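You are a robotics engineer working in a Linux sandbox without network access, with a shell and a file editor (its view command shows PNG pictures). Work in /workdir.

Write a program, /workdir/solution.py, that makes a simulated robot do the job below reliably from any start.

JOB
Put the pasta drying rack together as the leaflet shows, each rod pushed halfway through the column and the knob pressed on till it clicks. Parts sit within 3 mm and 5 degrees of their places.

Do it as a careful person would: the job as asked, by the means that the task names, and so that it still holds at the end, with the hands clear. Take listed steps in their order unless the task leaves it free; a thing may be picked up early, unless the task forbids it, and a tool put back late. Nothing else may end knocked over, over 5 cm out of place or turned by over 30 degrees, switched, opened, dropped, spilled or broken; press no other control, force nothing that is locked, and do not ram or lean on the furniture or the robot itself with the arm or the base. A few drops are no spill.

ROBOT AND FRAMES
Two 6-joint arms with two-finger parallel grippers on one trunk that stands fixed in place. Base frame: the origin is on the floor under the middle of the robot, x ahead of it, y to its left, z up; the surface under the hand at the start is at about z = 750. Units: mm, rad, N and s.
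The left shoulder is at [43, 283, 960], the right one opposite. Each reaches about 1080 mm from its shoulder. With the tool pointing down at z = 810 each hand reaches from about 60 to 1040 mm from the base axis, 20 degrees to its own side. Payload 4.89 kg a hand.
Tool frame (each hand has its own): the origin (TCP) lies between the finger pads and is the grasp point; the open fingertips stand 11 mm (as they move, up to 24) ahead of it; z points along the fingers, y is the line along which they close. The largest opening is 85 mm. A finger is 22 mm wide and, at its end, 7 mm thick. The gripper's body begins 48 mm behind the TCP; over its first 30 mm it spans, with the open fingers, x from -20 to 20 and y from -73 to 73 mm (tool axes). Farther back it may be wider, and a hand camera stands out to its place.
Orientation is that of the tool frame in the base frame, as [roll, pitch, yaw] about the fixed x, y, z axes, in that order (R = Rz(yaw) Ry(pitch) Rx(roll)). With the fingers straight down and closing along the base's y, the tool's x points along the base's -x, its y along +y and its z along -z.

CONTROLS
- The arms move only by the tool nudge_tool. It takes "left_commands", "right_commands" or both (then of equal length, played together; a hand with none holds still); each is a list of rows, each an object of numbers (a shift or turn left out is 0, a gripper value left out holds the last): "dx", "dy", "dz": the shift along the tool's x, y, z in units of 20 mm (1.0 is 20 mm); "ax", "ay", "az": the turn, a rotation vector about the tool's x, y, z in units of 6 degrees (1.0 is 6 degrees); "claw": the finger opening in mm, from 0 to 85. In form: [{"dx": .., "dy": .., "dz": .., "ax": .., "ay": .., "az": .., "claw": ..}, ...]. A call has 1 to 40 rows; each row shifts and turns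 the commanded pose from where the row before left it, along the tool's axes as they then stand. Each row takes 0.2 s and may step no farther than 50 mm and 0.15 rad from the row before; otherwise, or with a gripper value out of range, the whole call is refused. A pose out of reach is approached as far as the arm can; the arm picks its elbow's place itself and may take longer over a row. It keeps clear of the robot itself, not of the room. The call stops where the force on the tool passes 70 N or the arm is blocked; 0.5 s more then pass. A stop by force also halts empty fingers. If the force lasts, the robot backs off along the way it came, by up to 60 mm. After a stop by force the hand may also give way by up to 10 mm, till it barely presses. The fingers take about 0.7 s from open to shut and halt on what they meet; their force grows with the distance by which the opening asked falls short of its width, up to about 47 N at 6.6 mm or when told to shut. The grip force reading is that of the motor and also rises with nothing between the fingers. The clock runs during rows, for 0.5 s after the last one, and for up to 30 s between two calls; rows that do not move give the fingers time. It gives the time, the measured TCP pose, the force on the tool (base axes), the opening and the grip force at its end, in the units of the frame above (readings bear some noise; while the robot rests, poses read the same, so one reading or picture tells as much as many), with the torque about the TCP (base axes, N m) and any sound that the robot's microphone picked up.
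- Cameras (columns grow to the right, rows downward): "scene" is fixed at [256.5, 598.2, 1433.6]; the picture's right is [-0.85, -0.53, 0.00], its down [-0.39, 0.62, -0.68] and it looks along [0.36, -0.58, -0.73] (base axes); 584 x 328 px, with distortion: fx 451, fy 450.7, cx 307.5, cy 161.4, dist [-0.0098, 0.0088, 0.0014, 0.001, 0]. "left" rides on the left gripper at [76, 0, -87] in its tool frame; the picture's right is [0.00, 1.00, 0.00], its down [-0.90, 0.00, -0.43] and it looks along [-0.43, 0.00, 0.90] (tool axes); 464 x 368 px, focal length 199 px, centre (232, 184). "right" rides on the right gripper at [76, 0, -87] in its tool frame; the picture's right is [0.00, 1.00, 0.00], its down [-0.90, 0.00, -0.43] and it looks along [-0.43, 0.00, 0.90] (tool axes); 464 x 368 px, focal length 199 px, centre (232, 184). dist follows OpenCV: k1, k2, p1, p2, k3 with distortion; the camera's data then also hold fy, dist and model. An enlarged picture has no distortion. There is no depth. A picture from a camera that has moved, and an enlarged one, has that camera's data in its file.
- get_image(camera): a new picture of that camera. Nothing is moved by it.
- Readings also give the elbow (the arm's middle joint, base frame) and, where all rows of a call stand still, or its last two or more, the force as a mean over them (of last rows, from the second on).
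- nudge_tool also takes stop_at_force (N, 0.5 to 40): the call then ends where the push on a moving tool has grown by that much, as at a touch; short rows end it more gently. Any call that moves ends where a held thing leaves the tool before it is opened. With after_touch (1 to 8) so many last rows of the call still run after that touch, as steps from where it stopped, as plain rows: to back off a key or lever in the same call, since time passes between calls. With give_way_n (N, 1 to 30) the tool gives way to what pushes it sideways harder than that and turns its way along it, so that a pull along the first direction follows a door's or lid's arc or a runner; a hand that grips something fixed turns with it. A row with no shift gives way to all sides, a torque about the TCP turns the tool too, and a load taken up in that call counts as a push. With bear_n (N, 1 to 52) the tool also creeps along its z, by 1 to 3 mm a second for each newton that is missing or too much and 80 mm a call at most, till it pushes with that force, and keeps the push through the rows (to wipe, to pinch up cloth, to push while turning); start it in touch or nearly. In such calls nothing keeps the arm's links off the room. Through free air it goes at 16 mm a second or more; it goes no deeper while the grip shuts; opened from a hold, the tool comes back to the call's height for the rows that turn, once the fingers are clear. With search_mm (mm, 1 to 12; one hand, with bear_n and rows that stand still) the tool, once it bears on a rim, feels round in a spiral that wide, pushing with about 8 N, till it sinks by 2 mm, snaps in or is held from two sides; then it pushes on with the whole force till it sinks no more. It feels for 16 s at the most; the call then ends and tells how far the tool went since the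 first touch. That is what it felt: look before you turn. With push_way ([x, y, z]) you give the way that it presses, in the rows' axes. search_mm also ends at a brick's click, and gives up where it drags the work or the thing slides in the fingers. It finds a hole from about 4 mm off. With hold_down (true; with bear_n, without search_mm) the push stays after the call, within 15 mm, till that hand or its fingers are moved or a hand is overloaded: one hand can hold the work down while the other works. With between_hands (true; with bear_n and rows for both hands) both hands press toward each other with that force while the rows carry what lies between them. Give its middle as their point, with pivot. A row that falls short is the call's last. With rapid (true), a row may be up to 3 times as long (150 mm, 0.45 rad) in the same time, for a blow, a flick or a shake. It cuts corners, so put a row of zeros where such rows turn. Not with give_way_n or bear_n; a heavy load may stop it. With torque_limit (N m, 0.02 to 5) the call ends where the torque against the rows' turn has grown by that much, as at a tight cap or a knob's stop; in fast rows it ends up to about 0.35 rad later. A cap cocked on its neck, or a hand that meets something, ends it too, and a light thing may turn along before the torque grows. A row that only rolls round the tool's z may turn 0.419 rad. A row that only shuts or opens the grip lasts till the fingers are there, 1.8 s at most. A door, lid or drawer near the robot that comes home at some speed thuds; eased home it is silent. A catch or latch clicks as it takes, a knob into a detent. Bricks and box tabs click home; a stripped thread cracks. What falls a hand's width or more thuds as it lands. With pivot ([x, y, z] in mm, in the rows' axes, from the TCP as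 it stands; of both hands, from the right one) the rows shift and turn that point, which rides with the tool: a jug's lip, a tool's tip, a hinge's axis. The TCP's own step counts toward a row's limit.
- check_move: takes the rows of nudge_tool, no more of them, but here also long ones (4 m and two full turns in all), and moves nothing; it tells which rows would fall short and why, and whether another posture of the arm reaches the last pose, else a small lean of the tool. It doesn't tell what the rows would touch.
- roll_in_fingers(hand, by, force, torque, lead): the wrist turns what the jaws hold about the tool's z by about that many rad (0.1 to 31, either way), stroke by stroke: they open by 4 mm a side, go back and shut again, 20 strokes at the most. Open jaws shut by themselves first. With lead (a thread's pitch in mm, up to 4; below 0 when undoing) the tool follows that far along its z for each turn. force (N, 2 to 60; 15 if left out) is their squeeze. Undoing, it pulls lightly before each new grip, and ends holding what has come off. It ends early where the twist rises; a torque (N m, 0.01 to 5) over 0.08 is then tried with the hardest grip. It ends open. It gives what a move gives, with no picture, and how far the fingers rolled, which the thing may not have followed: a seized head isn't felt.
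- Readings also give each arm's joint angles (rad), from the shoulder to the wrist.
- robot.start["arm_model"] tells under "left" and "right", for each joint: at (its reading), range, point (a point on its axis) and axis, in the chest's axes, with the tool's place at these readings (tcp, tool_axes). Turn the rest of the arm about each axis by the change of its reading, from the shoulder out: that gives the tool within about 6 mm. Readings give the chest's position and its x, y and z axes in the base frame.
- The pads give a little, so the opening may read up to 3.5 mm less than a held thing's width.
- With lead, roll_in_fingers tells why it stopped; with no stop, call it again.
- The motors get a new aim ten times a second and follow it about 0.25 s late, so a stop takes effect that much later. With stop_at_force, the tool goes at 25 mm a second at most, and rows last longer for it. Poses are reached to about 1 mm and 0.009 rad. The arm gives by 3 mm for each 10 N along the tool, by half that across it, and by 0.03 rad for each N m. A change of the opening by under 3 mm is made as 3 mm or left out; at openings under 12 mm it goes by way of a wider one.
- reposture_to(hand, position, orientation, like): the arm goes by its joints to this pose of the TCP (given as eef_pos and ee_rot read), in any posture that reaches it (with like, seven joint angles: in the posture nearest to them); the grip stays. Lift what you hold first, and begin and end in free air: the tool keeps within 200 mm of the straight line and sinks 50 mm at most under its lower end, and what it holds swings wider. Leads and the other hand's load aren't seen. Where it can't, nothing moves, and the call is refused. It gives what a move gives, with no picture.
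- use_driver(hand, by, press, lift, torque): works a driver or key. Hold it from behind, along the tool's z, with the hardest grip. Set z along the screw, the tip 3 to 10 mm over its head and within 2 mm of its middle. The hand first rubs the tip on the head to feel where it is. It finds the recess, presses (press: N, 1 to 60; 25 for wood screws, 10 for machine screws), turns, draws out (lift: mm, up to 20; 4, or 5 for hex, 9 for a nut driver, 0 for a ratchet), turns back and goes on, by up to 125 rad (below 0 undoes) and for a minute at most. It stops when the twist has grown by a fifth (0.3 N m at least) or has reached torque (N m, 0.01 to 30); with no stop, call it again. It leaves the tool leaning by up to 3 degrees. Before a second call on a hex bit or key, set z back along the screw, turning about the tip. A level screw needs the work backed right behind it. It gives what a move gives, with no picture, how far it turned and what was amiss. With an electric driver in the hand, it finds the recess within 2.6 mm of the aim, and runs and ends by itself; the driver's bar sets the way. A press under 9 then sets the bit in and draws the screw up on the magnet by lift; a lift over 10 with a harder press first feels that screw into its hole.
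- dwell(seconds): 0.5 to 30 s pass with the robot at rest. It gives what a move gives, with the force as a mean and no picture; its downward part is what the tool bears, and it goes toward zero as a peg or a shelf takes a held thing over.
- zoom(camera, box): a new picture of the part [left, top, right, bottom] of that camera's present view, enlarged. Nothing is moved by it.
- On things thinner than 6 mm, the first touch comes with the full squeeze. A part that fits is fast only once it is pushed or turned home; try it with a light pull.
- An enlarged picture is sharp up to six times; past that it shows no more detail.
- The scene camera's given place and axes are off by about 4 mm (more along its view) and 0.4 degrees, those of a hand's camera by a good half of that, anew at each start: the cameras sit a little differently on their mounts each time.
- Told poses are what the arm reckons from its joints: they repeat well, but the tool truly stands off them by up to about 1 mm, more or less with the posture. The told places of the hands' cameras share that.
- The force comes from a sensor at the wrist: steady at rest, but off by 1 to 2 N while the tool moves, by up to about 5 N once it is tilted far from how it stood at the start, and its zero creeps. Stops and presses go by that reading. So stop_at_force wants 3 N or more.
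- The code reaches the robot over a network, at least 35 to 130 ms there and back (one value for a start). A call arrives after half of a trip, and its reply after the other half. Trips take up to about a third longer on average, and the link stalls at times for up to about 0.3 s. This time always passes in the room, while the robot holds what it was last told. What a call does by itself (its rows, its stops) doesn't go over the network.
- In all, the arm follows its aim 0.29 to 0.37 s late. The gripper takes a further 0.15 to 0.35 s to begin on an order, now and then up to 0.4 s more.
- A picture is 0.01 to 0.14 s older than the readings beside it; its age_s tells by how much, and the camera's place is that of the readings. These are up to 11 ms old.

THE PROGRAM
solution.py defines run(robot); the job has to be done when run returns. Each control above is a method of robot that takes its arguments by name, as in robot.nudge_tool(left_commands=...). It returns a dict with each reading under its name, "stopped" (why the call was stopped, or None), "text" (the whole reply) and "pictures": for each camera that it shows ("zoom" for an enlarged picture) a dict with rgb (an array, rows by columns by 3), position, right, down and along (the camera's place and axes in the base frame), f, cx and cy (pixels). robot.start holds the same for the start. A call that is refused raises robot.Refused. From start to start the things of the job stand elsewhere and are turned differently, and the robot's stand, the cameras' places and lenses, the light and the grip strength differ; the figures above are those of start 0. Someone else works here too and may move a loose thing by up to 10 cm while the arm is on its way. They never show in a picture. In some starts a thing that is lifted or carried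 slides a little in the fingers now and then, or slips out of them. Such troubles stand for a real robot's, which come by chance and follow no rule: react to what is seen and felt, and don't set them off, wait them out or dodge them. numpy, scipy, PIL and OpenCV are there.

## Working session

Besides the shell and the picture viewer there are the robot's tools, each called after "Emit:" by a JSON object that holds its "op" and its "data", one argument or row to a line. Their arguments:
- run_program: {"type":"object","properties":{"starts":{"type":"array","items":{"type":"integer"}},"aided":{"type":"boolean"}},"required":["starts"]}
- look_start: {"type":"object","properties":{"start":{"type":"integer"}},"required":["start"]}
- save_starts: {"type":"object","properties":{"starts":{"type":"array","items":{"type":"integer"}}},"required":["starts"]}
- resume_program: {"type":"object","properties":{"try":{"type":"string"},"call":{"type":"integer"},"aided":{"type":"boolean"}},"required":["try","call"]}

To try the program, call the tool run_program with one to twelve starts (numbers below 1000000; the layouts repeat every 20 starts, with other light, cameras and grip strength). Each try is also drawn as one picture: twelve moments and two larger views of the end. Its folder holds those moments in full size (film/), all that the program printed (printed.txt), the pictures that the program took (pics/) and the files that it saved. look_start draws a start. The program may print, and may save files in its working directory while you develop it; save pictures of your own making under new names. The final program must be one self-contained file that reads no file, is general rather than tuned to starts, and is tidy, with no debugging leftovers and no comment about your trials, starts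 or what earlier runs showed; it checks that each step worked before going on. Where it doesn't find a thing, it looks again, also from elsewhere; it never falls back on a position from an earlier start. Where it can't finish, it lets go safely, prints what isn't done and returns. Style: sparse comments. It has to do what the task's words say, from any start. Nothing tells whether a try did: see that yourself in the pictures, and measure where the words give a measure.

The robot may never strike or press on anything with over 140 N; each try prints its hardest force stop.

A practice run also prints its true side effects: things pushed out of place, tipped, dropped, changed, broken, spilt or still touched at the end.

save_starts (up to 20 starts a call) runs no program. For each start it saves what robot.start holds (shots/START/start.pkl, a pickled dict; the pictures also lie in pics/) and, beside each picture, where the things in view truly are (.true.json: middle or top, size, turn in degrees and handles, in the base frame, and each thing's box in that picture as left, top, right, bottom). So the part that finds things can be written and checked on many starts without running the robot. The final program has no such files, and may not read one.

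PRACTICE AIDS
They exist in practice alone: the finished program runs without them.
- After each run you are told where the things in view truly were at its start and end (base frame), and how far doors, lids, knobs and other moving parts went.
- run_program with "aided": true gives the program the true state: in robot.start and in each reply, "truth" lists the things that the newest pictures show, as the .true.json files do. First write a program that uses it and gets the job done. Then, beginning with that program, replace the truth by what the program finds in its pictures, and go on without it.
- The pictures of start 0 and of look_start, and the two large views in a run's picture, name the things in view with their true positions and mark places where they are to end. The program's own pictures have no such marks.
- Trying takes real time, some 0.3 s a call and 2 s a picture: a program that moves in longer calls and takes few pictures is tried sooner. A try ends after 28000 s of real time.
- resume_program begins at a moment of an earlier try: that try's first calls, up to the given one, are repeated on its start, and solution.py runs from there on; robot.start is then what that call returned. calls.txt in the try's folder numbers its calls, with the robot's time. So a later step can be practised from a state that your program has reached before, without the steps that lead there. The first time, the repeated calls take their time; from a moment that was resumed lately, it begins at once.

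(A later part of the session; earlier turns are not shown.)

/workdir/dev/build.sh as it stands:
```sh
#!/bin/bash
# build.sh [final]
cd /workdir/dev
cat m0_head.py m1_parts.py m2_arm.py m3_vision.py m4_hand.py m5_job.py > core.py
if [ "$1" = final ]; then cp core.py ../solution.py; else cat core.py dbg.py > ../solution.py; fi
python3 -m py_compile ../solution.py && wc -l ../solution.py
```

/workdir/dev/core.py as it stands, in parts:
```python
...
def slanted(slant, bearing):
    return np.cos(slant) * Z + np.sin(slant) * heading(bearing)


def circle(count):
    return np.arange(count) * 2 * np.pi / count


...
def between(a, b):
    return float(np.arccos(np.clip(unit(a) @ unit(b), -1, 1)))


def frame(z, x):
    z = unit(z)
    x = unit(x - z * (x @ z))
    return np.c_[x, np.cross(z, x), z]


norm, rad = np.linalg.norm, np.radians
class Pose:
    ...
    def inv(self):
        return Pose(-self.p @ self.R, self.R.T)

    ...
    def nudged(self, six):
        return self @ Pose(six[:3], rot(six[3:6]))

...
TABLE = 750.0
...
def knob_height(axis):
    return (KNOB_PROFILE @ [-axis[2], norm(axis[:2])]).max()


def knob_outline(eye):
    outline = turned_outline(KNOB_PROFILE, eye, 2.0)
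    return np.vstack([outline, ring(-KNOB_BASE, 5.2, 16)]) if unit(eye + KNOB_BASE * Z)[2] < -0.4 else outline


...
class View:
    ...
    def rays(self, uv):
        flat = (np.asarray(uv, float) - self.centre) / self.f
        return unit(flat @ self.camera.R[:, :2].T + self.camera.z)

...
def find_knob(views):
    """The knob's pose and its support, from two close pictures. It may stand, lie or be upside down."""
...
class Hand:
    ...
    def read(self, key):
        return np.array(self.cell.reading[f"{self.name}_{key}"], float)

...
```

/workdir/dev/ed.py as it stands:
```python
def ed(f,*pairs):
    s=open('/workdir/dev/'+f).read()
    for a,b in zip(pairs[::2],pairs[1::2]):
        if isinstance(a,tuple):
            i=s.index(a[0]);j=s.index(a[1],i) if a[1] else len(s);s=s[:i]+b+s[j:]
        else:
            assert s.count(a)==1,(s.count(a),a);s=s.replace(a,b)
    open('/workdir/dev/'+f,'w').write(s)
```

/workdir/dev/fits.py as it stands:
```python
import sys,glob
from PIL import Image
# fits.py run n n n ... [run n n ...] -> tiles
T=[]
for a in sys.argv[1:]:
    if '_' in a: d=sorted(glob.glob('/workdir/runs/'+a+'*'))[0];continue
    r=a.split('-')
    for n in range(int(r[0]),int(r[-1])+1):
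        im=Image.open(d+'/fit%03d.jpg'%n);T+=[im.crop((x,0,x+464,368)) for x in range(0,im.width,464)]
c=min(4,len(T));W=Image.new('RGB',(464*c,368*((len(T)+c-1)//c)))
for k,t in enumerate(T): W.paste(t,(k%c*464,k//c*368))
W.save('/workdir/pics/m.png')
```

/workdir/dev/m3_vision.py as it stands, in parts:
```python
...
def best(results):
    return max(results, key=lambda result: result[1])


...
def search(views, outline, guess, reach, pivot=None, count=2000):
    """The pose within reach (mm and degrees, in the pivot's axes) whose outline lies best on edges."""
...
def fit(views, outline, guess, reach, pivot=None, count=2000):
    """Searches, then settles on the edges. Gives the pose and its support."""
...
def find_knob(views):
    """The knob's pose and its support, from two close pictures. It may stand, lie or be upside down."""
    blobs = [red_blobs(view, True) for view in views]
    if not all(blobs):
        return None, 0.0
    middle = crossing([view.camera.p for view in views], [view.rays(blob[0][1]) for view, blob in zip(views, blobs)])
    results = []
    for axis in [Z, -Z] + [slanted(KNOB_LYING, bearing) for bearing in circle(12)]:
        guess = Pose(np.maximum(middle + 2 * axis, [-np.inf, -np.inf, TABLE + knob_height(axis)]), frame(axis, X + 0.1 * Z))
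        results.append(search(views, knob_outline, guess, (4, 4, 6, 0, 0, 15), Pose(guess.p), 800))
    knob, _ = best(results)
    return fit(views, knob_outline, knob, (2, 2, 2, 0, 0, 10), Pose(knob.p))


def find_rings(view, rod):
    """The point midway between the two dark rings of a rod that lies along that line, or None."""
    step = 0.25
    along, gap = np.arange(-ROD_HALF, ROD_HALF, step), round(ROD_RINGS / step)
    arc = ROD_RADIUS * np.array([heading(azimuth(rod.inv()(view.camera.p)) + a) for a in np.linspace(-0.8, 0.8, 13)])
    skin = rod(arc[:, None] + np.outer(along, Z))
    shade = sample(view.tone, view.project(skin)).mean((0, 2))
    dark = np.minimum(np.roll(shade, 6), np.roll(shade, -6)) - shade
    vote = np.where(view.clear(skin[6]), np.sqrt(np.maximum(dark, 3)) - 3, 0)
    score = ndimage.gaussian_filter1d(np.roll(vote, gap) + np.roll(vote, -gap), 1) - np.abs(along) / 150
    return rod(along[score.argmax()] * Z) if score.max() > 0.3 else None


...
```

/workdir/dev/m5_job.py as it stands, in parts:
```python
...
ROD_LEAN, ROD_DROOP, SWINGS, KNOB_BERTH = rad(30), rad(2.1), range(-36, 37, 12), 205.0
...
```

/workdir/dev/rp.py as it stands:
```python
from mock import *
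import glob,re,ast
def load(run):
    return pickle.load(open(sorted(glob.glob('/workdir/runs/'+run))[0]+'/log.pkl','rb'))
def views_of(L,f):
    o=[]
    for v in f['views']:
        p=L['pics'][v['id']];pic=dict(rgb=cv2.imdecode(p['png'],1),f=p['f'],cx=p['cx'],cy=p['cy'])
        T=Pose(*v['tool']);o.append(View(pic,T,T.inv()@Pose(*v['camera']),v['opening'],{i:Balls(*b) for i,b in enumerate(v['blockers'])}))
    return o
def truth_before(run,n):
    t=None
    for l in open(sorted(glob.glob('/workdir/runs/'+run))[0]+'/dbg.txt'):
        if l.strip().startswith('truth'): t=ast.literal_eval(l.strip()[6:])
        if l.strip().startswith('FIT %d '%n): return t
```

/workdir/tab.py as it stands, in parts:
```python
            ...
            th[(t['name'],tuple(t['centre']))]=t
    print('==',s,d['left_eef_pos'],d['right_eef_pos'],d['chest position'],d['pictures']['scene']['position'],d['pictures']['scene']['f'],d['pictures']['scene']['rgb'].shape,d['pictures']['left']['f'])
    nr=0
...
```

View /workdir/pics/m.png

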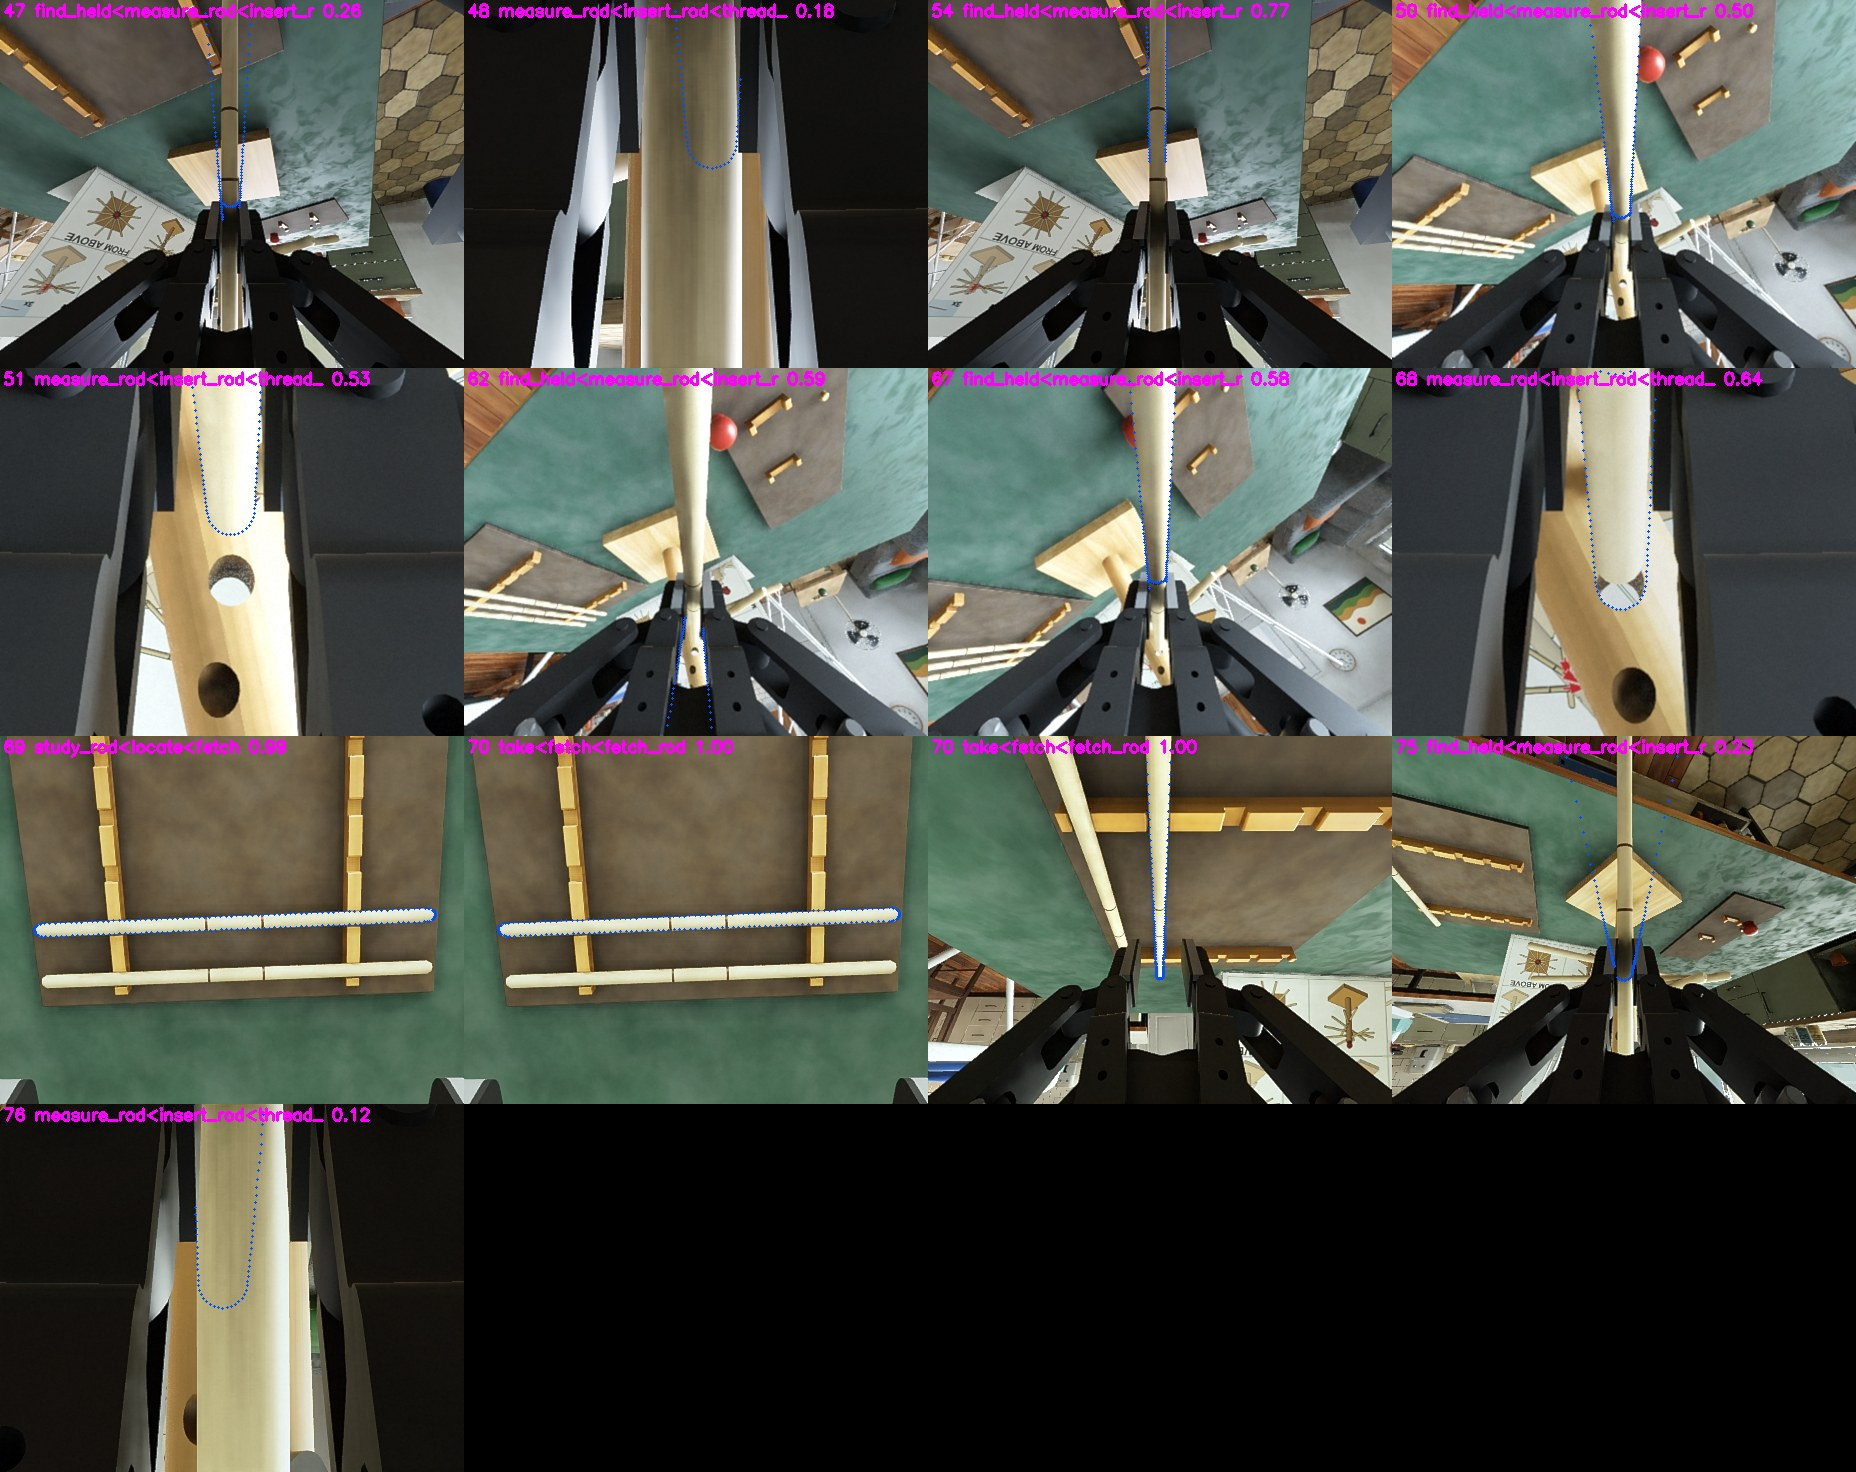

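```bash
cd /workdir/dev && cat mock.py && cat > c1.py <<'E'
from rp import *
for run,call in [('028_start45',183),('028_start77',110)]:
    L=load(run);M=L['moves'];i=[m['call'] for m in M].index(call);a,m=M[i-1],M[i]
    P=Pose(a['right_eef_pos'],Rotation.from_euler('xyz',a['right_ee_rot']).as_matrix())
    way=np.array([-np.cos(ROD_LEAN),0,np.sin(ROD_LEAN)])
    print(run,'left at',m['left_eef_pos'])
    for r in m['rows'][::2]:
        P=P.nudged(np.r_[20*r['dx'],20*r['dy'],20*r['dz'],rad(6)*np.array([r['ax'],r['ay'],r['az']])])
        print(P.p.round(), 'tilt %.0f'%np.degrees(np.arcsin((P.R@way)[2])), 'tip',P(12*Z+150*way).round(),'tail',P(12*Z-150*way).round()) if 0 else None
    P=Pose(a['right_eef_pos'],Rotation.from_euler('xyz',a['right_ee_rot']).as_matrix())
    for j,r in enumerate(m['rows']):
        P=P.nudged(np.r_[20*r['dx'],20*r['dy'],20*r['dz'],rad(6)*np.array([r['ax'],r['ay'],r['az']])])
        if j%2: print(P.p.round(), 'tilt %.0f'%np.degrees(np.arcsin((P.R@way)[2])), 'tip',P(12*Z+150*way).round(),'tail',P(12*Z-150*way).round())
E
python3 c1.py
```

```text
"""kinematic mock: no physics, no pictures"""
import pickle,json,time,sys
exec(open('/workdir/dev/core.py').read())
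np.set_printoptions(suppress=True,linewidth=190,precision=2)
def layout(s):
    th={}
    for ss in (s,s+20):
      for c in('scene','left','right'):
        for x in json.load(open(f'/workdir/shots/{ss}/pics/000_{c}.true.json'))['things']: th.setdefault(x['name'],{})[tuple(x['centre'])]=x
    return {k:list(v.values()) for k,v in th.items()}
class Mock:
    class Refused(Exception): pass
    def __init__(s,n=0):
        s.start=pickle.load(open(f'/workdir/shots/{n}/start.pkl','rb'));s.l=dict(s.start);s.arms={h:Arm(h,s.start) for h in('left','right')};s.rows=0
    def nudge_tool(s,**k):
        h='left' if 'left_commands' in k else 'right';l=s.l=dict(s.l)
        P=Pose(l[h+'_eef_pos'],Rotation.from_euler('xyz',l[h+'_ee_rot']).as_matrix())
        assert 1<=len(k[h+'_commands'])<=40
        for r in k[h+'_commands']:
            v=np.array([r.get(n,0) for n in('dx','dy','dz','ax','ay','az')])*np.r_[20,20,20,rad([6,6,6])]
            assert norm(v[:3])<=50 and norm(v[3:])<=.15,v
            P=P.nudged(v);s.rows+=1
            if 'claw' in r: l[h+'_grip_width']=r['claw'] or s.width(h,P)
        l[h+'_eef_pos']=P.p;l[h+'_ee_rot']=Rotation.from_matrix(P.R).as_euler('xyz')
        q=s.arms[h].solve(P);assert q is not None,'unreachable';l[h+'_joint angles']=np.insert(q,2,0)
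        return l
def leaflet_into(job,c,yaw):
    job.leaflet=Pose([*c[:2],TABLE],rot(Z*yaw))@Pose([-92,0,0])
    sheet = job.leaflet @ Pose(LEAFLET_SLOPE / 2, frame(LEAFLET_SLOPE, X))
    job.things["leaflet"] = Box(sheet, [6, LEAFLET_HALF + 6, norm(LEAFLET_SLOPE) / 2 + 3])
    job.things["leaflet base"] = Box(job.leaflet @ Pose(97 * X), [100, LEAFLET_HALF + 6, 4])
028_start45 left at [648.8, -0.4, 1044.1]
[ 717. -370.  858.] tilt 1 tip [ 873. -367.  851.] tail [ 573. -372.  845.]
[ 716. -361.  899.] tilt 3 tip [ 872. -366.  896.] tail [ 573. -357.  881.]
[ 703. -337.  937.] tilt 4 tip [ 859. -344.  939.] tail [ 560. -331.  916.]
[ 681. -304.  965.] tilt 5 tip [ 838. -310.  968.] tail [ 539. -300.  942.]
[ 655. -269.  983.] tilt 5 tip [ 811. -269.  987.] tail [ 512. -270.  959.]
[ 624. -235.  994.] tilt 5 tip [ 780. -227.  997.] tail [ 481. -243.  971.]
[ 590. -201. 1000.] tilt 4 tip [ 746. -185. 1001.] tail [ 448. -217.  979.]
[ 555. -169. 1002.] tilt 4 tip [ 709. -143. 1001.] tail [ 414. -194.  983.]
[ 518. -139. 1001.] tilt 2 tip [ 670. -103.  997.] tail [ 378. -173.  984.]
[ 481. -110.  998.] tilt 1 tip [631. -65. 992.] tail [ 344. -153.  985.]
[458. -87. 997.] tilt 1 tip [606. -36. 988.] tail [ 322. -134.  985.]
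[453. -75. 998.] tilt 0 tip [600. -24. 988.] tail [ 317. -122.  987.]
[453. -75. 998.] tilt 0 tip [600. -24. 988.] tail [ 317. -122.  987.]
028_start77 left at [573.0, -27.1, 1044.7]
[ 559. -300.  853.] tilt 1 tip [ 715. -308.  844.] tail [ 415. -293.  841.]
[ 558. -284.  874.] tilt 0 tip [ 714. -271.  864.] tail [ 415. -296.  862.]
[ 555. -274.  889.] tilt -1 tip [ 707. -238.  876.] tail [ 415. -307.  882.]
[ 549. -268.  902.] tilt -3 tip [ 693. -210.  884.] tail [ 415. -322.  899.]
[ 541. -263.  914.] tilt -4 tip [ 674. -184.  893.] tail [ 417. -337.  914.]
[ 529. -257.  927.] tilt -4 tip [ 649. -159.  906.] tail [ 418. -349.  926.]
[ 514. -248.  940.] tilt -3 tip [ 617. -133.  922.] tail [ 417. -356.  937.]
[ 491. -231.  953.] tilt -1 tip [ 577. -101.  940.] tail [ 412. -351.  945.]
[ 473. -213.  958.] tilt -0 tip [549. -77. 947.] tail [ 402. -339.  947.]
[ 470. -210.  958.] tilt -0 tip [545. -74. 947.] tail [ 400. -337.  947.]
```

```bash
cd /workdir/runs && ls 028_start45 | grep -v '^fit' ; for d in 028_start45 028_start77; do for f in $d/*.txt; do case $f in *dbg*|*calls*) ;; *) echo "== $f"; cut -c1-300 $f | head -20;; esac; done; done; grep -h "HEARD" 028_start45/dbg.txt 028_start77/dbg.txt | cut -c1-60,150-260; grep -n "^11[3-7] " 028_start77/dbg.txt | cut -c1-260
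```

```text
calls.txt
dbg.txt
film
film.png
log.pkl
pics
printed.txt
solution.py
== 028_start45/printed.txt
== 028_start77/printed.txt
276 t=632 L slide<press_home<mount_knob n=4 [646.1, -8.9, 10
359 t=838 L travel<set_down<rest_knob n=33 [686.3, 508.2, 88he tool; the commanded pose is now the measured one HEARD thud
379 t=884 L slide<press_home<mount_knob n=4 [566.0, -33.4, 1
195:113 t=267 R travel<set_down<put_back n=21 [558.3, -311.4, 954.0] F [0.6, 1.3, 1.5] w 9.6   
196:114 t=269 R slide<set_down<put_back n=33 [559.7, -311.6, 933.5] F [0.3, 0.4, 1.2] w 9.6  STOP stopped in row 7 (right hand): the force on the tool changed by as much as was asked; the commanded pose now l 
197:115 t=270 R slide<set_down<put_back n=40 [558.8, -311.8, 931.0] F [0.7, 0.6, 1.6] w 9.6  STOP stopped in row 4 (right hand): the force on the tool changed by as much as was asked; the commanded pose now l 
198:116 t=272 R claw<release<set_down n=3 [558.8, -311.8, 931.1] F [0.5, 0.6, 1.3] w 28.4   
199:117 t=275 R slide<release<set_down n=8 [528.3, -308.1, 983.0] F [0.7, 0.6, 0.9] w 28.4   
```

```bash
cd /workdir/dev && cp -r /workdir/dev/bak23 /tmp/x 2>/dev/null; mkdir -p bak28 && cp m[0-5]_*.py dbg.py bak28/ && cat > k1.py <<'E'
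from rp import *
import multiprocessing as mp
def one(r):
    out=[]
    try: L=load(r)
    except Exception: return out
    for f in L['fits'] or []:
        if f['where'].startswith('find_knob'):
            t=truth_before(r,f['n']);k=[x for x in (t or []) if x[0]=='knob']
            V=views_of(L,f);t0=time.process_time();P,q=find_knob(V)
            out.append((f['q'],'%s %d was q %.2f tilt %3.0f | now q %.2f tilt %3.0f %s (%.1fs)'%(r,f['n'],f['q'],np.degrees(between(f['got'][1][:,2],Z)),q,np.degrees(between(P.z,Z)),P.p.round(),time.process_time()-t0)+' true '+str(k[0][1:] if k else '')))
    return out
if __name__=='__main__':
    runs=[d.split('/')[-1] for p in sys.argv[1:] for d in sorted(glob.glob('/workdir/runs/'+p+'*'))]
    R=sum(mp.Pool(4).map(one,runs),[])
    for q,s in sorted(R)[:26]: print(s)
    print(len(R))
E
nproc; OMP_NUM_THREADS=1 python3 k1.py 02
```

```text
2
024_start82 151 was q 0.39 tilt  80 | now q 0.39 tilt  80 [709. 396. 765.] (0.6s) true (711, 397, 766, -90, 90)
028_start77 117 was q 0.48 tilt   0 | now q 0.48 tilt   0 [668. 330. 776.] (0.6s) true (668, 331, 774, 3, 90)
024_start82 152 was q 0.50 tilt  80 | now q 0.50 tilt  80 [709. 396. 766.] (0.6s) true (711, 397, 766, -90, 90)
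024_start82 131 was q 0.59 tilt  80 | now q 0.59 tilt  80 [731. 127. 775.] (0.6s) true (734, 127, 774, 103, 79)
028_start77 114 was q 0.63 tilt   0 | now q 0.63 tilt   0 [650. 358. 773.] (0.6s) true (650, 355, 776, 12, 113)
028_start77 135 was q 0.64 tilt  80 | now q 0.64 tilt  80 [679. 512. 766.] (0.6s) true (677, 510, 766, -53, 77)
023_start76 27 was q 0.70 tilt  80 | now q 0.70 tilt  80 [619. 481. 766.] (0.7s) true 
028_start77 121 was q 0.76 tilt  80 | now q 0.76 tilt  80 [662. 330. 774.] (0.6s) true (662, 333, 774, 1, 79)
024_start82 136 was q 0.78 tilt  80 | now q 0.78 tilt  80 [803. 250. 766.] (0.6s) true (803, 253, 766, -14, 79)
023_start79 23 was q 0.78 tilt  80 | now q 0.78 tilt  80 [500. 342. 765.] (0.7s) true 
024_start82 144 was q 0.79 tilt  80 | now q 0.79 tilt  80 [738.  45. 765.] (0.5s) true (740, 44, 766, -82, 80)
028_start77 128 was q 0.86 tilt 180 | now q 0.86 tilt 180 [622. 432. 763.] (0.6s) true (622, 431, 766, 4, 180)
023_start79 20 was q 0.88 tilt 180 | now q 0.88 tilt 180 [463. 303. 764.] (0.6s) true 
023_start76 20 was q 0.94 tilt 180 | now q 0.94 tilt 180 [453. 142. 763.] (0.7s) true 
023_start78 20 was q 0.96 tilt   0 | now q 0.96 tilt   0 [715. 426. 777.] (0.6s) true 
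023_start73 24 was q 0.97 tilt   0 | now q 0.97 tilt   0 [574. 340. 777.] (0.6s) true 
023_start80 190 was q 0.97 tilt   0 | now q 0.97 tilt   0 [490. 251. 778.] (0.7s) true 
028_start78 20 was q 0.97 tilt   0 | now q 0.97 tilt   0 [715. 426. 777.] (0.6s) true (715, 426, 774, -92, 0)
023_start74 20 was q 0.98 tilt   0 | now q 0.98 tilt   0 [557. 299. 777.] (0.6s) true 
023_start77 104 was q 0.98 tilt   0 | now q 0.98 tilt   0 [600. 325. 778.] (0.6s) true 
024_start78 114 was q 0.98 tilt   0 | now q 0.98 tilt   0 [716. 426. 777.] (0.6s) true (715, 426, 774, -92, 0)
024_start78 20 was q 0.98 tilt   0 | now q 0.98 tilt   0 [716. 426. 777.] (0.6s) true (715, 426, 774, -92, 0)
024_start80 187 was q 0.98 tilt   0 | now q 0.98 tilt   0 [490. 251. 778.] (0.6s) true (490, 251, 774, 173, 0)
028_start82 20 was q 0.98 tilt   0 | now q 0.98 tilt   0 [504. 253. 777.] (0.6s) true (504, 252, 774, 62, 0)
023_start81 20 was q 0.98 tilt   0 | now q 0.98 tilt   0 [504. 409. 778.] (0.6s) true 
024_start45 130 was q 0.98 tilt   0 | now q 0.98 tilt   0 [645. 322. 777.] (0.6s) true (645, 323, 774, -117, 0)
68
```

```bash
cd /workdir/dev && python3 fits.py 024_start82 151 152 131 028_start77 117 114 135 121 023_start76 27
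```

```text
(no output)
```

View /workdir/pics/m.png

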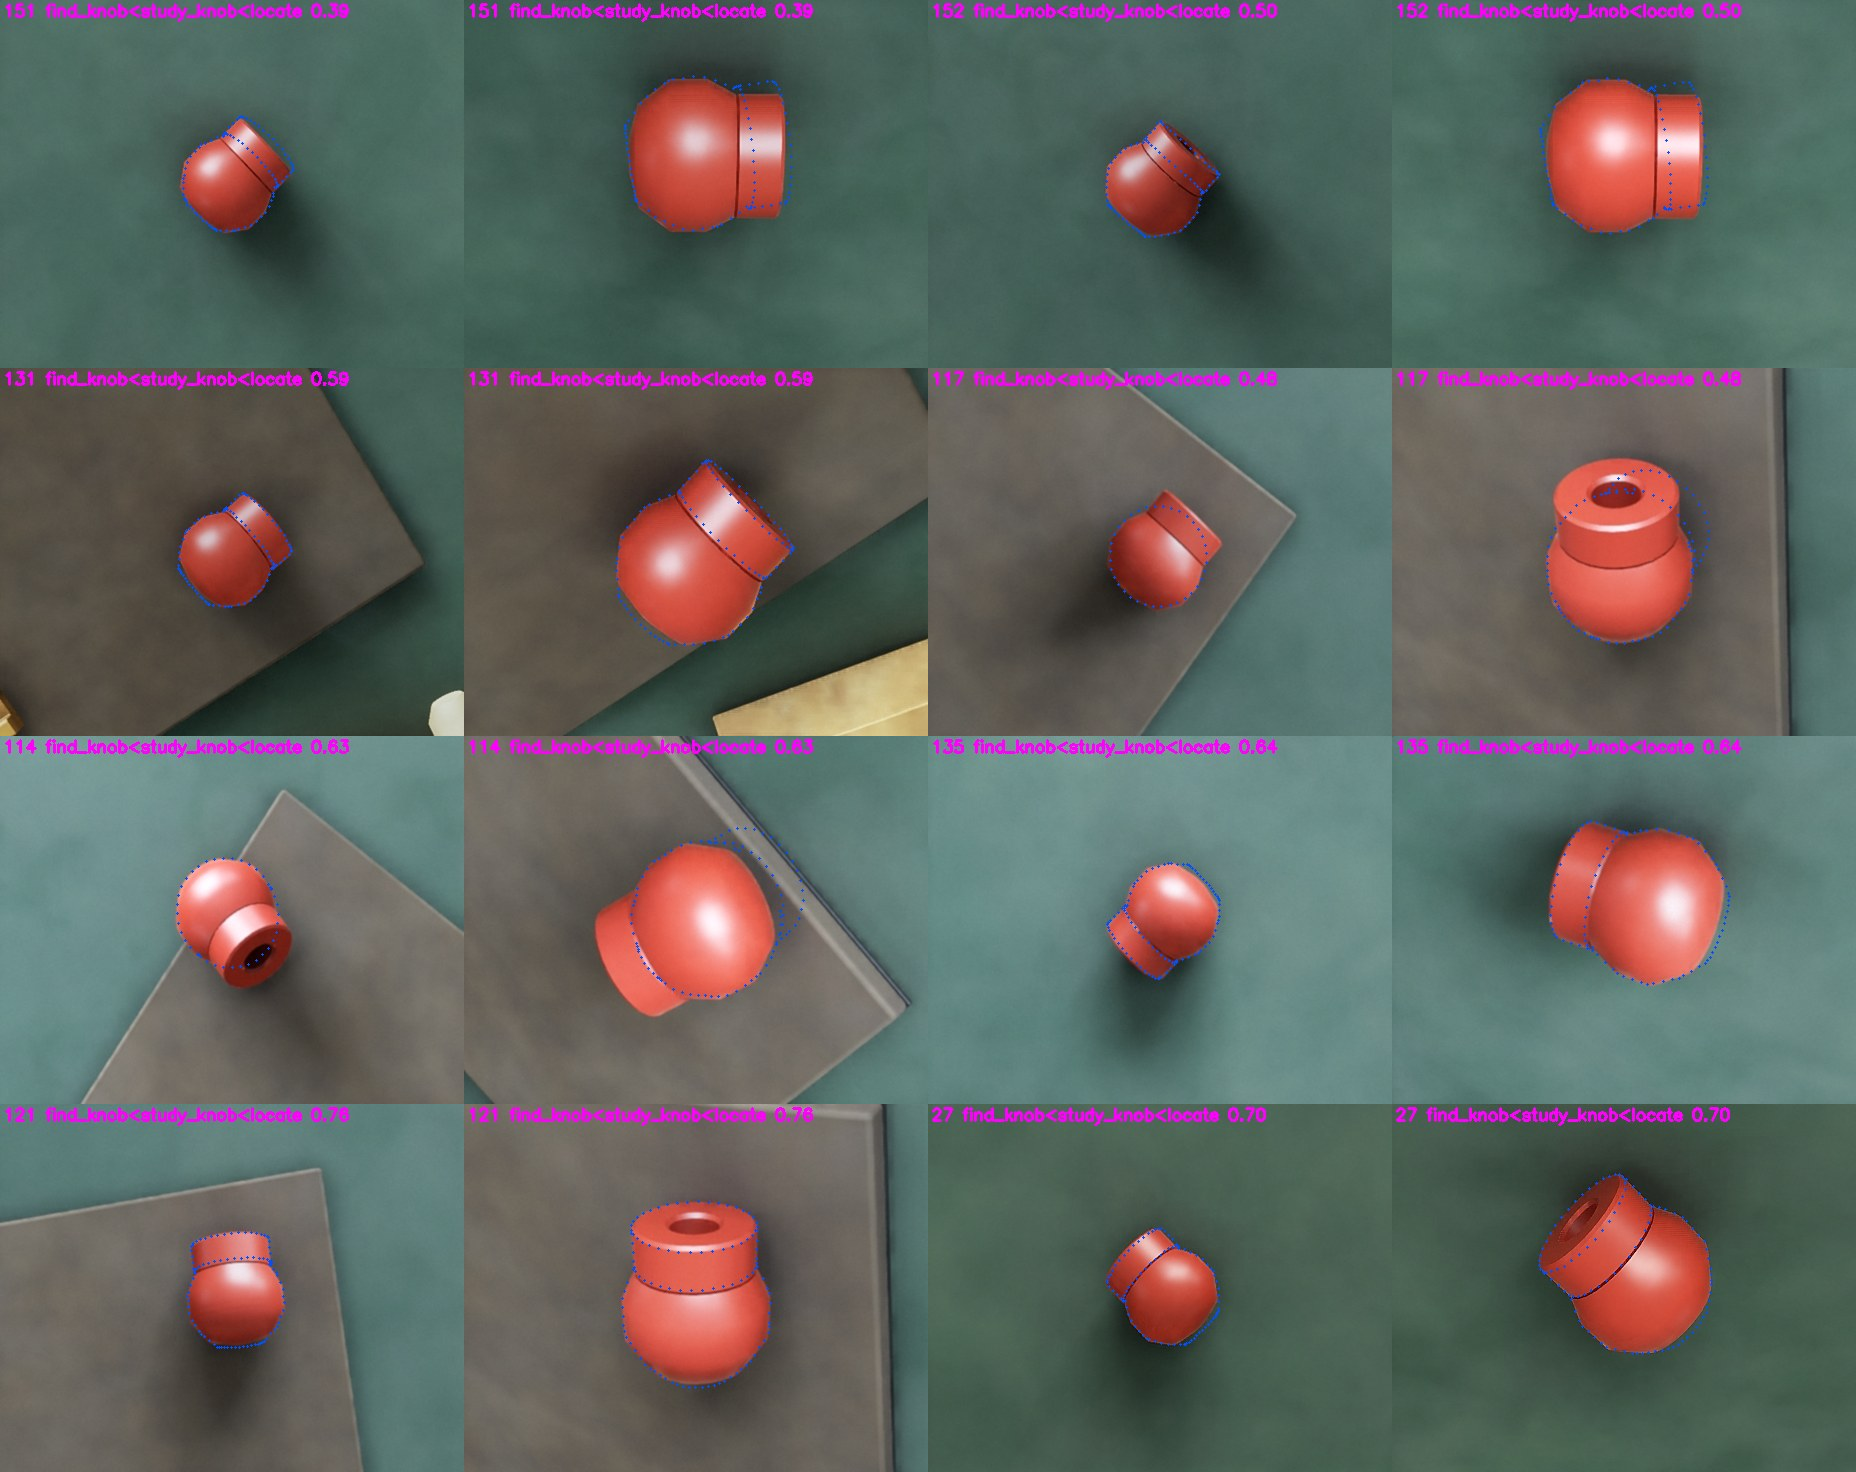

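```bash
cd /workdir/dev && python3 - <<'E'
from ed import ed
ed('m3_vision.py',('    results = []\n    for axis in [Z, -Z]','\n\ndef find_rings'),'''    results = []
    for axis in [Z, -Z] + [slanted(*angles) for angles in product(rad([85, 115, 145]), circle(12))]:
        guess = Pose(np.maximum(middle + 2 * axis, [-np.inf, -np.inf, TABLE + knob_height(axis)]), frame(axis, X + 0.1 * Z))
        play = 15 if axis[:2].any() else 0
        results.append((*search(views, knob_outline, guess, (5, 5, 5, play, play, 0), count=600), play))
    likeliest = sorted(results, key=lambda result: -result[1])[:5]
    return best(fit(views, knob_outline, knob, (2, 2, 2, play, play, 0), count=800) for knob, _, play in likeliest)
''')
E
./build.sh; sed -i 's/Pool(4)/Pool(2)/' k1.py; OMP_NUM_THREADS=1 python3 k1.py 02
```

```text
1975 ../solution.py
024_start82 151 was q 0.39 tilt  80 | now q 0.57 tilt  88 [708. 397. 766.] (1.5s) true (711, 397, 766, -90, 90)
028_start77 117 was q 0.48 tilt   0 | now q 0.81 tilt  90 [668. 329. 774.] (1.5s) true (668, 331, 774, 3, 90)
024_start82 152 was q 0.50 tilt  80 | now q 0.60 tilt  89 [709. 397. 766.] (1.5s) true (711, 397, 766, -90, 90)
024_start82 131 was q 0.59 tilt  80 | now q 0.59 tilt  83 [731. 127. 775.] (1.4s) true (734, 127, 774, 103, 79)
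028_start77 114 was q 0.63 tilt   0 | now q 0.83 tilt 112 [650. 358. 775.] (1.6s) true (650, 355, 776, 12, 113)
028_start77 135 was q 0.64 tilt  80 | now q 0.65 tilt  84 [679. 512. 766.] (1.5s) true (677, 510, 766, -53, 77)
023_start76 27 was q 0.70 tilt  80 | now q 0.70 tilt  80 [619. 481. 766.] (1.4s) true 
028_start77 121 was q 0.76 tilt  80 | now q 0.72 tilt  81 [662. 330. 774.] (1.5s) true (662, 333, 774, 1, 79)
024_start82 136 was q 0.78 tilt  80 | now q 0.79 tilt  82 [804. 251. 765.] (1.6s) true (803, 253, 766, -14, 79)
023_start79 23 was q 0.78 tilt  80 | now q 0.78 tilt  80 [500. 342. 765.] (1.4s) true 
024_start82 144 was q 0.79 tilt  80 | now q 0.76 tilt  80 [738.  45. 765.] (1.4s) true (740, 44, 766, -82, 80)
028_start77 128 was q 0.86 tilt 180 | now q 0.89 tilt 178 [622. 431. 763.] (1.5s) true (622, 431, 766, 4, 180)
023_start79 20 was q 0.88 tilt 180 | now q 0.88 tilt 180 [463. 303. 764.] (1.4s) true 
023_start76 20 was q 0.94 tilt 180 | now q 0.94 tilt 180 [453. 142. 763.] (1.4s) true 
023_start78 20 was q 0.96 tilt   0 | now q 0.99 tilt   0 [715. 426. 777.] (1.4s) true 
023_start73 24 was q 0.97 tilt   0 | now q 0.97 tilt   0 [574. 340. 777.] (1.5s) true 
023_start80 190 was q 0.97 tilt   0 | now q 0.98 tilt   0 [490. 251. 778.] (1.5s) true 
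028_start78 20 was q 0.97 tilt   0 | now q 0.97 tilt   0 [715. 426. 777.] (1.4s) true (715, 426, 774, -92, 0)
023_start74 20 was q 0.98 tilt   0 | now q 0.97 tilt   0 [557. 299. 777.] (1.3s) true 
023_start77 104 was q 0.98 tilt   0 | now q 0.98 tilt   0 [600. 325. 778.] (1.5s) true 
024_start78 114 was q 0.98 tilt   0 | now q 0.98 tilt   0 [716. 426. 777.] (1.5s) true (715, 426, 774, -92, 0)
024_start78 20 was q 0.98 tilt   0 | now q 0.98 tilt   0 [716. 425. 777.] (1.4s) true (715, 426, 774, -92, 0)
024_start80 187 was q 0.98 tilt   0 | now q 0.99 tilt   0 [490. 251. 778.] (1.5s) true (490, 251, 774, 173, 0)
028_start82 20 was q 0.98 tilt   0 | now q 0.99 tilt   0 [504. 253. 777.] (1.3s) true (504, 252, 774, 62, 0)
023_start81 20 was q 0.98 tilt   0 | now q 0.98 tilt   0 [504. 409. 778.] (1.4s) true 
024_start45 130 was q 0.98 tilt   0 | now q 0.98 tilt   0 [645. 323. 777.] (1.4s) true (645, 323, 774, -117, 0)
68
```

```bash
cd /workdir/dev && cat > k2.py <<'E'
from rp import *
S=[('024_start82',(151,152,131,136,144)),('028_start77',(117,114,135,121,128)),('023_start76',(27,20)),('023_start79',(23,20)),('023_start78',(20,)),('023_start73',(24,)),('023_start80',(190,))]
VS=[]
for r,ns in S:
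    L=load(r);VS+=[views_of(L,f) for f in L['fits'] if f['n'] in ns]
P0=[find_knob(V)[0] for V in VS]
for V,P in list(zip(VS,P0))[:2]:
    v=V[1];r,g,b=cv2.split(v.rgb);m=ndimage.binary_fill_holes(r>g+15).astype(np.uint8)
    c=max(cv2.findContours(m,cv2.RETR_EXTERNAL,cv2.CHAIN_APPROX_NONE)[0],key=len);c=cv2.approxPolyDP(c,1.2,True)[:,0]
    e=P.inv()(v.camera.p);d=v.rays(c)@P.R
    t=-(d[:,:2]@e[:2])/(d[:,:2]**2).sum(1);p=e+t[:,None]*d
    print([(round(z,1),round(r,1)) for z,r in zip(p[:,2].tolist(),norm(p[:,:2],axis=1).tolist())])
def total():
    return np.array([fit(V,knob_outline,P,(2,2,2,6,6,0),count=100)[1] for V,P in zip(VS,P0)])
print(total())
for prof in ([(-19,0),(-19,12.8),(-10.5,12.8),(-10.5,12.3),(-7.5,14.3),(-3,15.9),(3,15.9),(8.5,13.5),(12.8,9),(14,3),(14,0)],
             [(-19,0),(-19,13),(-10,13),(-10,12.4),(-7.5,14.3),(-3,16),(3.5,16),(9,13),(13,8.5),(14,3),(14,0)],
             [(-19,0),(-19,13),(-10,13),(-10,12.4),(-7.5,14.1),(-2,16),(4,15.8),(10,12.6),(13,8),(14,3),(14,0)]):
    KNOB_PROFILE=np.array(prof);t=total();print(t,t.mean())
E
python3 k2.py
```

```text
[(-29.5, 44.6), (16.0, 27.5), (17.5, 27.4), (19.0, 30.9), (4.7, 42.6), (3.9, 42.3), (4.0, 41.7), (3.2, 41.5), (2.4, 41.9), (2.6, 41.4), (1.9, 41.7), (2.2, 42.3), (1.6, 42.8), (1.9, 43.4), (1.2, 44.0), (1.4, 44.3), (2.1, 44.1), (2.2, 44.5), (2.2, 44.2), (1.4, 44.3), (1.3, 44.9), (1.6, 45.0), (-1.8, 47.4), (-2.7, 47.0), (-4.1, 48.1), (-5.4, 48.6), (-5.8, 48.4), (-5.9, 48.7), (-6.3, 48.5), (-6.0, 48.6), (-5.8, 47.3), (-6.3, 47.2), (-6.5, 47.6), (-6.7, 47.3), (-3.8, 46.8), (-4.0, 46.1), (-5.2, 46.3), (-4.9, 45.8), (-5.2, 45.3), (-6.4, 46.2), (-6.2, 45.5), (-7.2, 46.0), (-7.6, 45.8), (-7.7, 46.1), (-7.9, 45.8), (-8.1, 46.2), (-8.5, 45.7), (-9.8, 46.2), (-9.8, 45.9), (-10.3, 45.8), (-10.6, 46.6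), (-11.2, 46.5), (-11.6, 47.1), (-11.5, 45.1), (-12.1, 44.6), (-10.4, 44.8), (-10.1, 44.0), (-10.5, 43.8), (-10.2, 43.9), (-10.0, 43.1), (-10.4, 42.9), (-10.2, 42.5), (-11.0, 42.6), (-11.0, 42.3), (-12.8, 41.7), (-13.1, 43.0), (-15.5, 43.1), (-16.7, 43.7), (-16.3, 44.2), (-16.9, 44.5), (-17.1, 46.3), (-16.4, 46.2), (-16.2, 45.8), (-15.6, 46.4), (-16.1, 46.8), (-15.0, 46.9), (-14.9, 46.0), (-15.1, 47.8), (-14.0, 48.2), (-13.9, 47.6), (-14.3, 47.7), (-14.6, 47.1), (-13.7, 47.5), (-13.9, 47.9), (-13.6, 48.0), (-13.9, 48.7), (-14.9, 48.7), (-14.8, 50.3), (-14.3, 50.9), (-12.9, 50.6), (-13.5, 51.3), (-14.0, 50.9), (-14.3, 51.7), (-15.1, 52.3), (-17.2, 52.7), (-17.4, 53.4), (-16.4, 53.4), (-13.3, 52.2), (-12.0, 52.5), (-8.1, 50.5), (-6.5, 50.0), (-5.3, 50.2), (-4.4, 49.2), (-3.1, 48.7), (-10.0, 54.1), (-10.3, 54.1), (-10.2, 52.4), (-10.4, 52.1), (-11.5, 52.1), (-11.6, 52.7), (-11.0, 52.8), (-11.4, 53.9), (-10.6, 54.6), (-17.6, 60.1)]
[(17.1, 5.7), (18.3, 0.3), (17.3, 5.5), (16.3, 7.6), (14.3, 9.9), (10.6, 13.3), (7.5, 15.3), (5.0, 16.0), (-6.1, 15.8), (-12.0, 13.1), (-20.9, 12.7), (-24.7, 11.1), (-27.7, 8.5), (-29.2, 5.9), (-29.7, 4.0), (-29.1, 3.4), (-22.8, 2.7), (-21.7, 3.0), (-22.3, 0.2), (-29.9, 0.5), (-30.3, 0.8), (-30.0, 4.6), (-28.7, 7.3), (-26.5, 9.8), (-21.6, 12.6), (-12.6, 13.0), (-9.0, 15.1), (-5.8, 16.0), (2.2, 16.0), (8.7, 13.8), (13.9, 10.5), (15.6, 8.3)]
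[0.57 0.77 0.76 0.57 0.6  0.82 0.81 0.73 0.9  0.66 0.93 0.7  0.88 0.75 0.99 0.96 0.94]
[0.57 0.77 0.76 0.57 0.6  0.82 0.81 0.73 0.9  0.66 0.93 0.7  0.88 0.75 0.99 0.96 0.94] 0.7849284890758379
[0.57 0.77 0.76 0.57 0.6  0.82 0.81 0.73 0.9  0.66 0.93 0.7  0.88 0.75 0.99 0.96 0.94] 0.7849284890758379
[0.57 0.77 0.76 0.57 0.6  0.82 0.81 0.73 0.9  0.66 0.93 0.7  0.88 0.75 0.99 0.96 0.94] 0.7849284890758379
```

```bash
cd /workdir/dev && python3 - <<'E'
s=open('k2.py').read()
i=s.index('for V,P in list(zip');j=s.index('def total')
s=s[:i]+s[j:]
s=s.replace('KNOB_PROFILE=np.array(prof)',"knob_outline.__globals__['KNOB_PROFILE']=np.array(prof)")
s+='''
rng=np.random.default_rng(0)
def mk(x): return np.array([(-19,0),(-19,x[0]),(x[1],x[0]),(x[1],x[2]),(-7.5,x[3]),(-3,x[4]),(3.5,x[5]),(9,x[6]),(x[7],x[8]),(x[9],x[10]),(x[9],0)])
x=np.array([13,-10.5,12.3,14.3,16,16,13,13,8.5,14,3.])
def sc(x):
    knob_outline.__globals__['KNOB_PROFILE']=mk(x);return total().mean()
b=sc(x);t0=time.time()
while time.time()-t0<400:
    y=x+rng.normal(0,.3,11)*(rng.random(11)<.3);s=sc(y)
    if s>b: x,b=y,s
print(mk(x).round(1).tolist(),sc(x),total())
'''
open('k2.py','w').write(s)
E
python3 k2.py
```

```text
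[0.57 0.77 0.76 0.57 0.6  0.82 0.81 0.73 0.9  0.66 0.93 0.7  0.88 0.75 0.99 0.96 0.94]
[0.84 0.94 0.89 0.72 0.75 0.91 0.89 0.92 0.9  0.84 0.99 0.93 0.95 0.89 0.99 0.98 0.98] 0.9000666095679799
[0.9  0.92 0.91 0.84 0.86 0.9  0.91 0.91 0.91 0.83 0.94 0.87 0.89 0.9  0.98 0.98 0.98] 0.9070527908369346
[0.92 0.96 0.91 0.87 0.88 0.97 0.91 0.92 0.88 0.88 0.89 0.9  0.86 0.93 0.98 0.94 0.98] 0.9170844494494976
[[-19.0, 0.0], [-19.0, 12.8], [-9.3, 12.8], [-9.3, 12.8], [-7.5, 13.7], [-3.0, 16.0], [3.5, 16.1], [9.0, 13.2], [12.6, 9.8], [14.0, 2.7], [14.0, 0.0]] 0.9616541015449906 [0.94 0.99 0.92 0.91 0.93 0.98 0.97 0.98 0.93 0.93 0.99 0.97 0.95 0.97 1.   0.97 1.  ]
```

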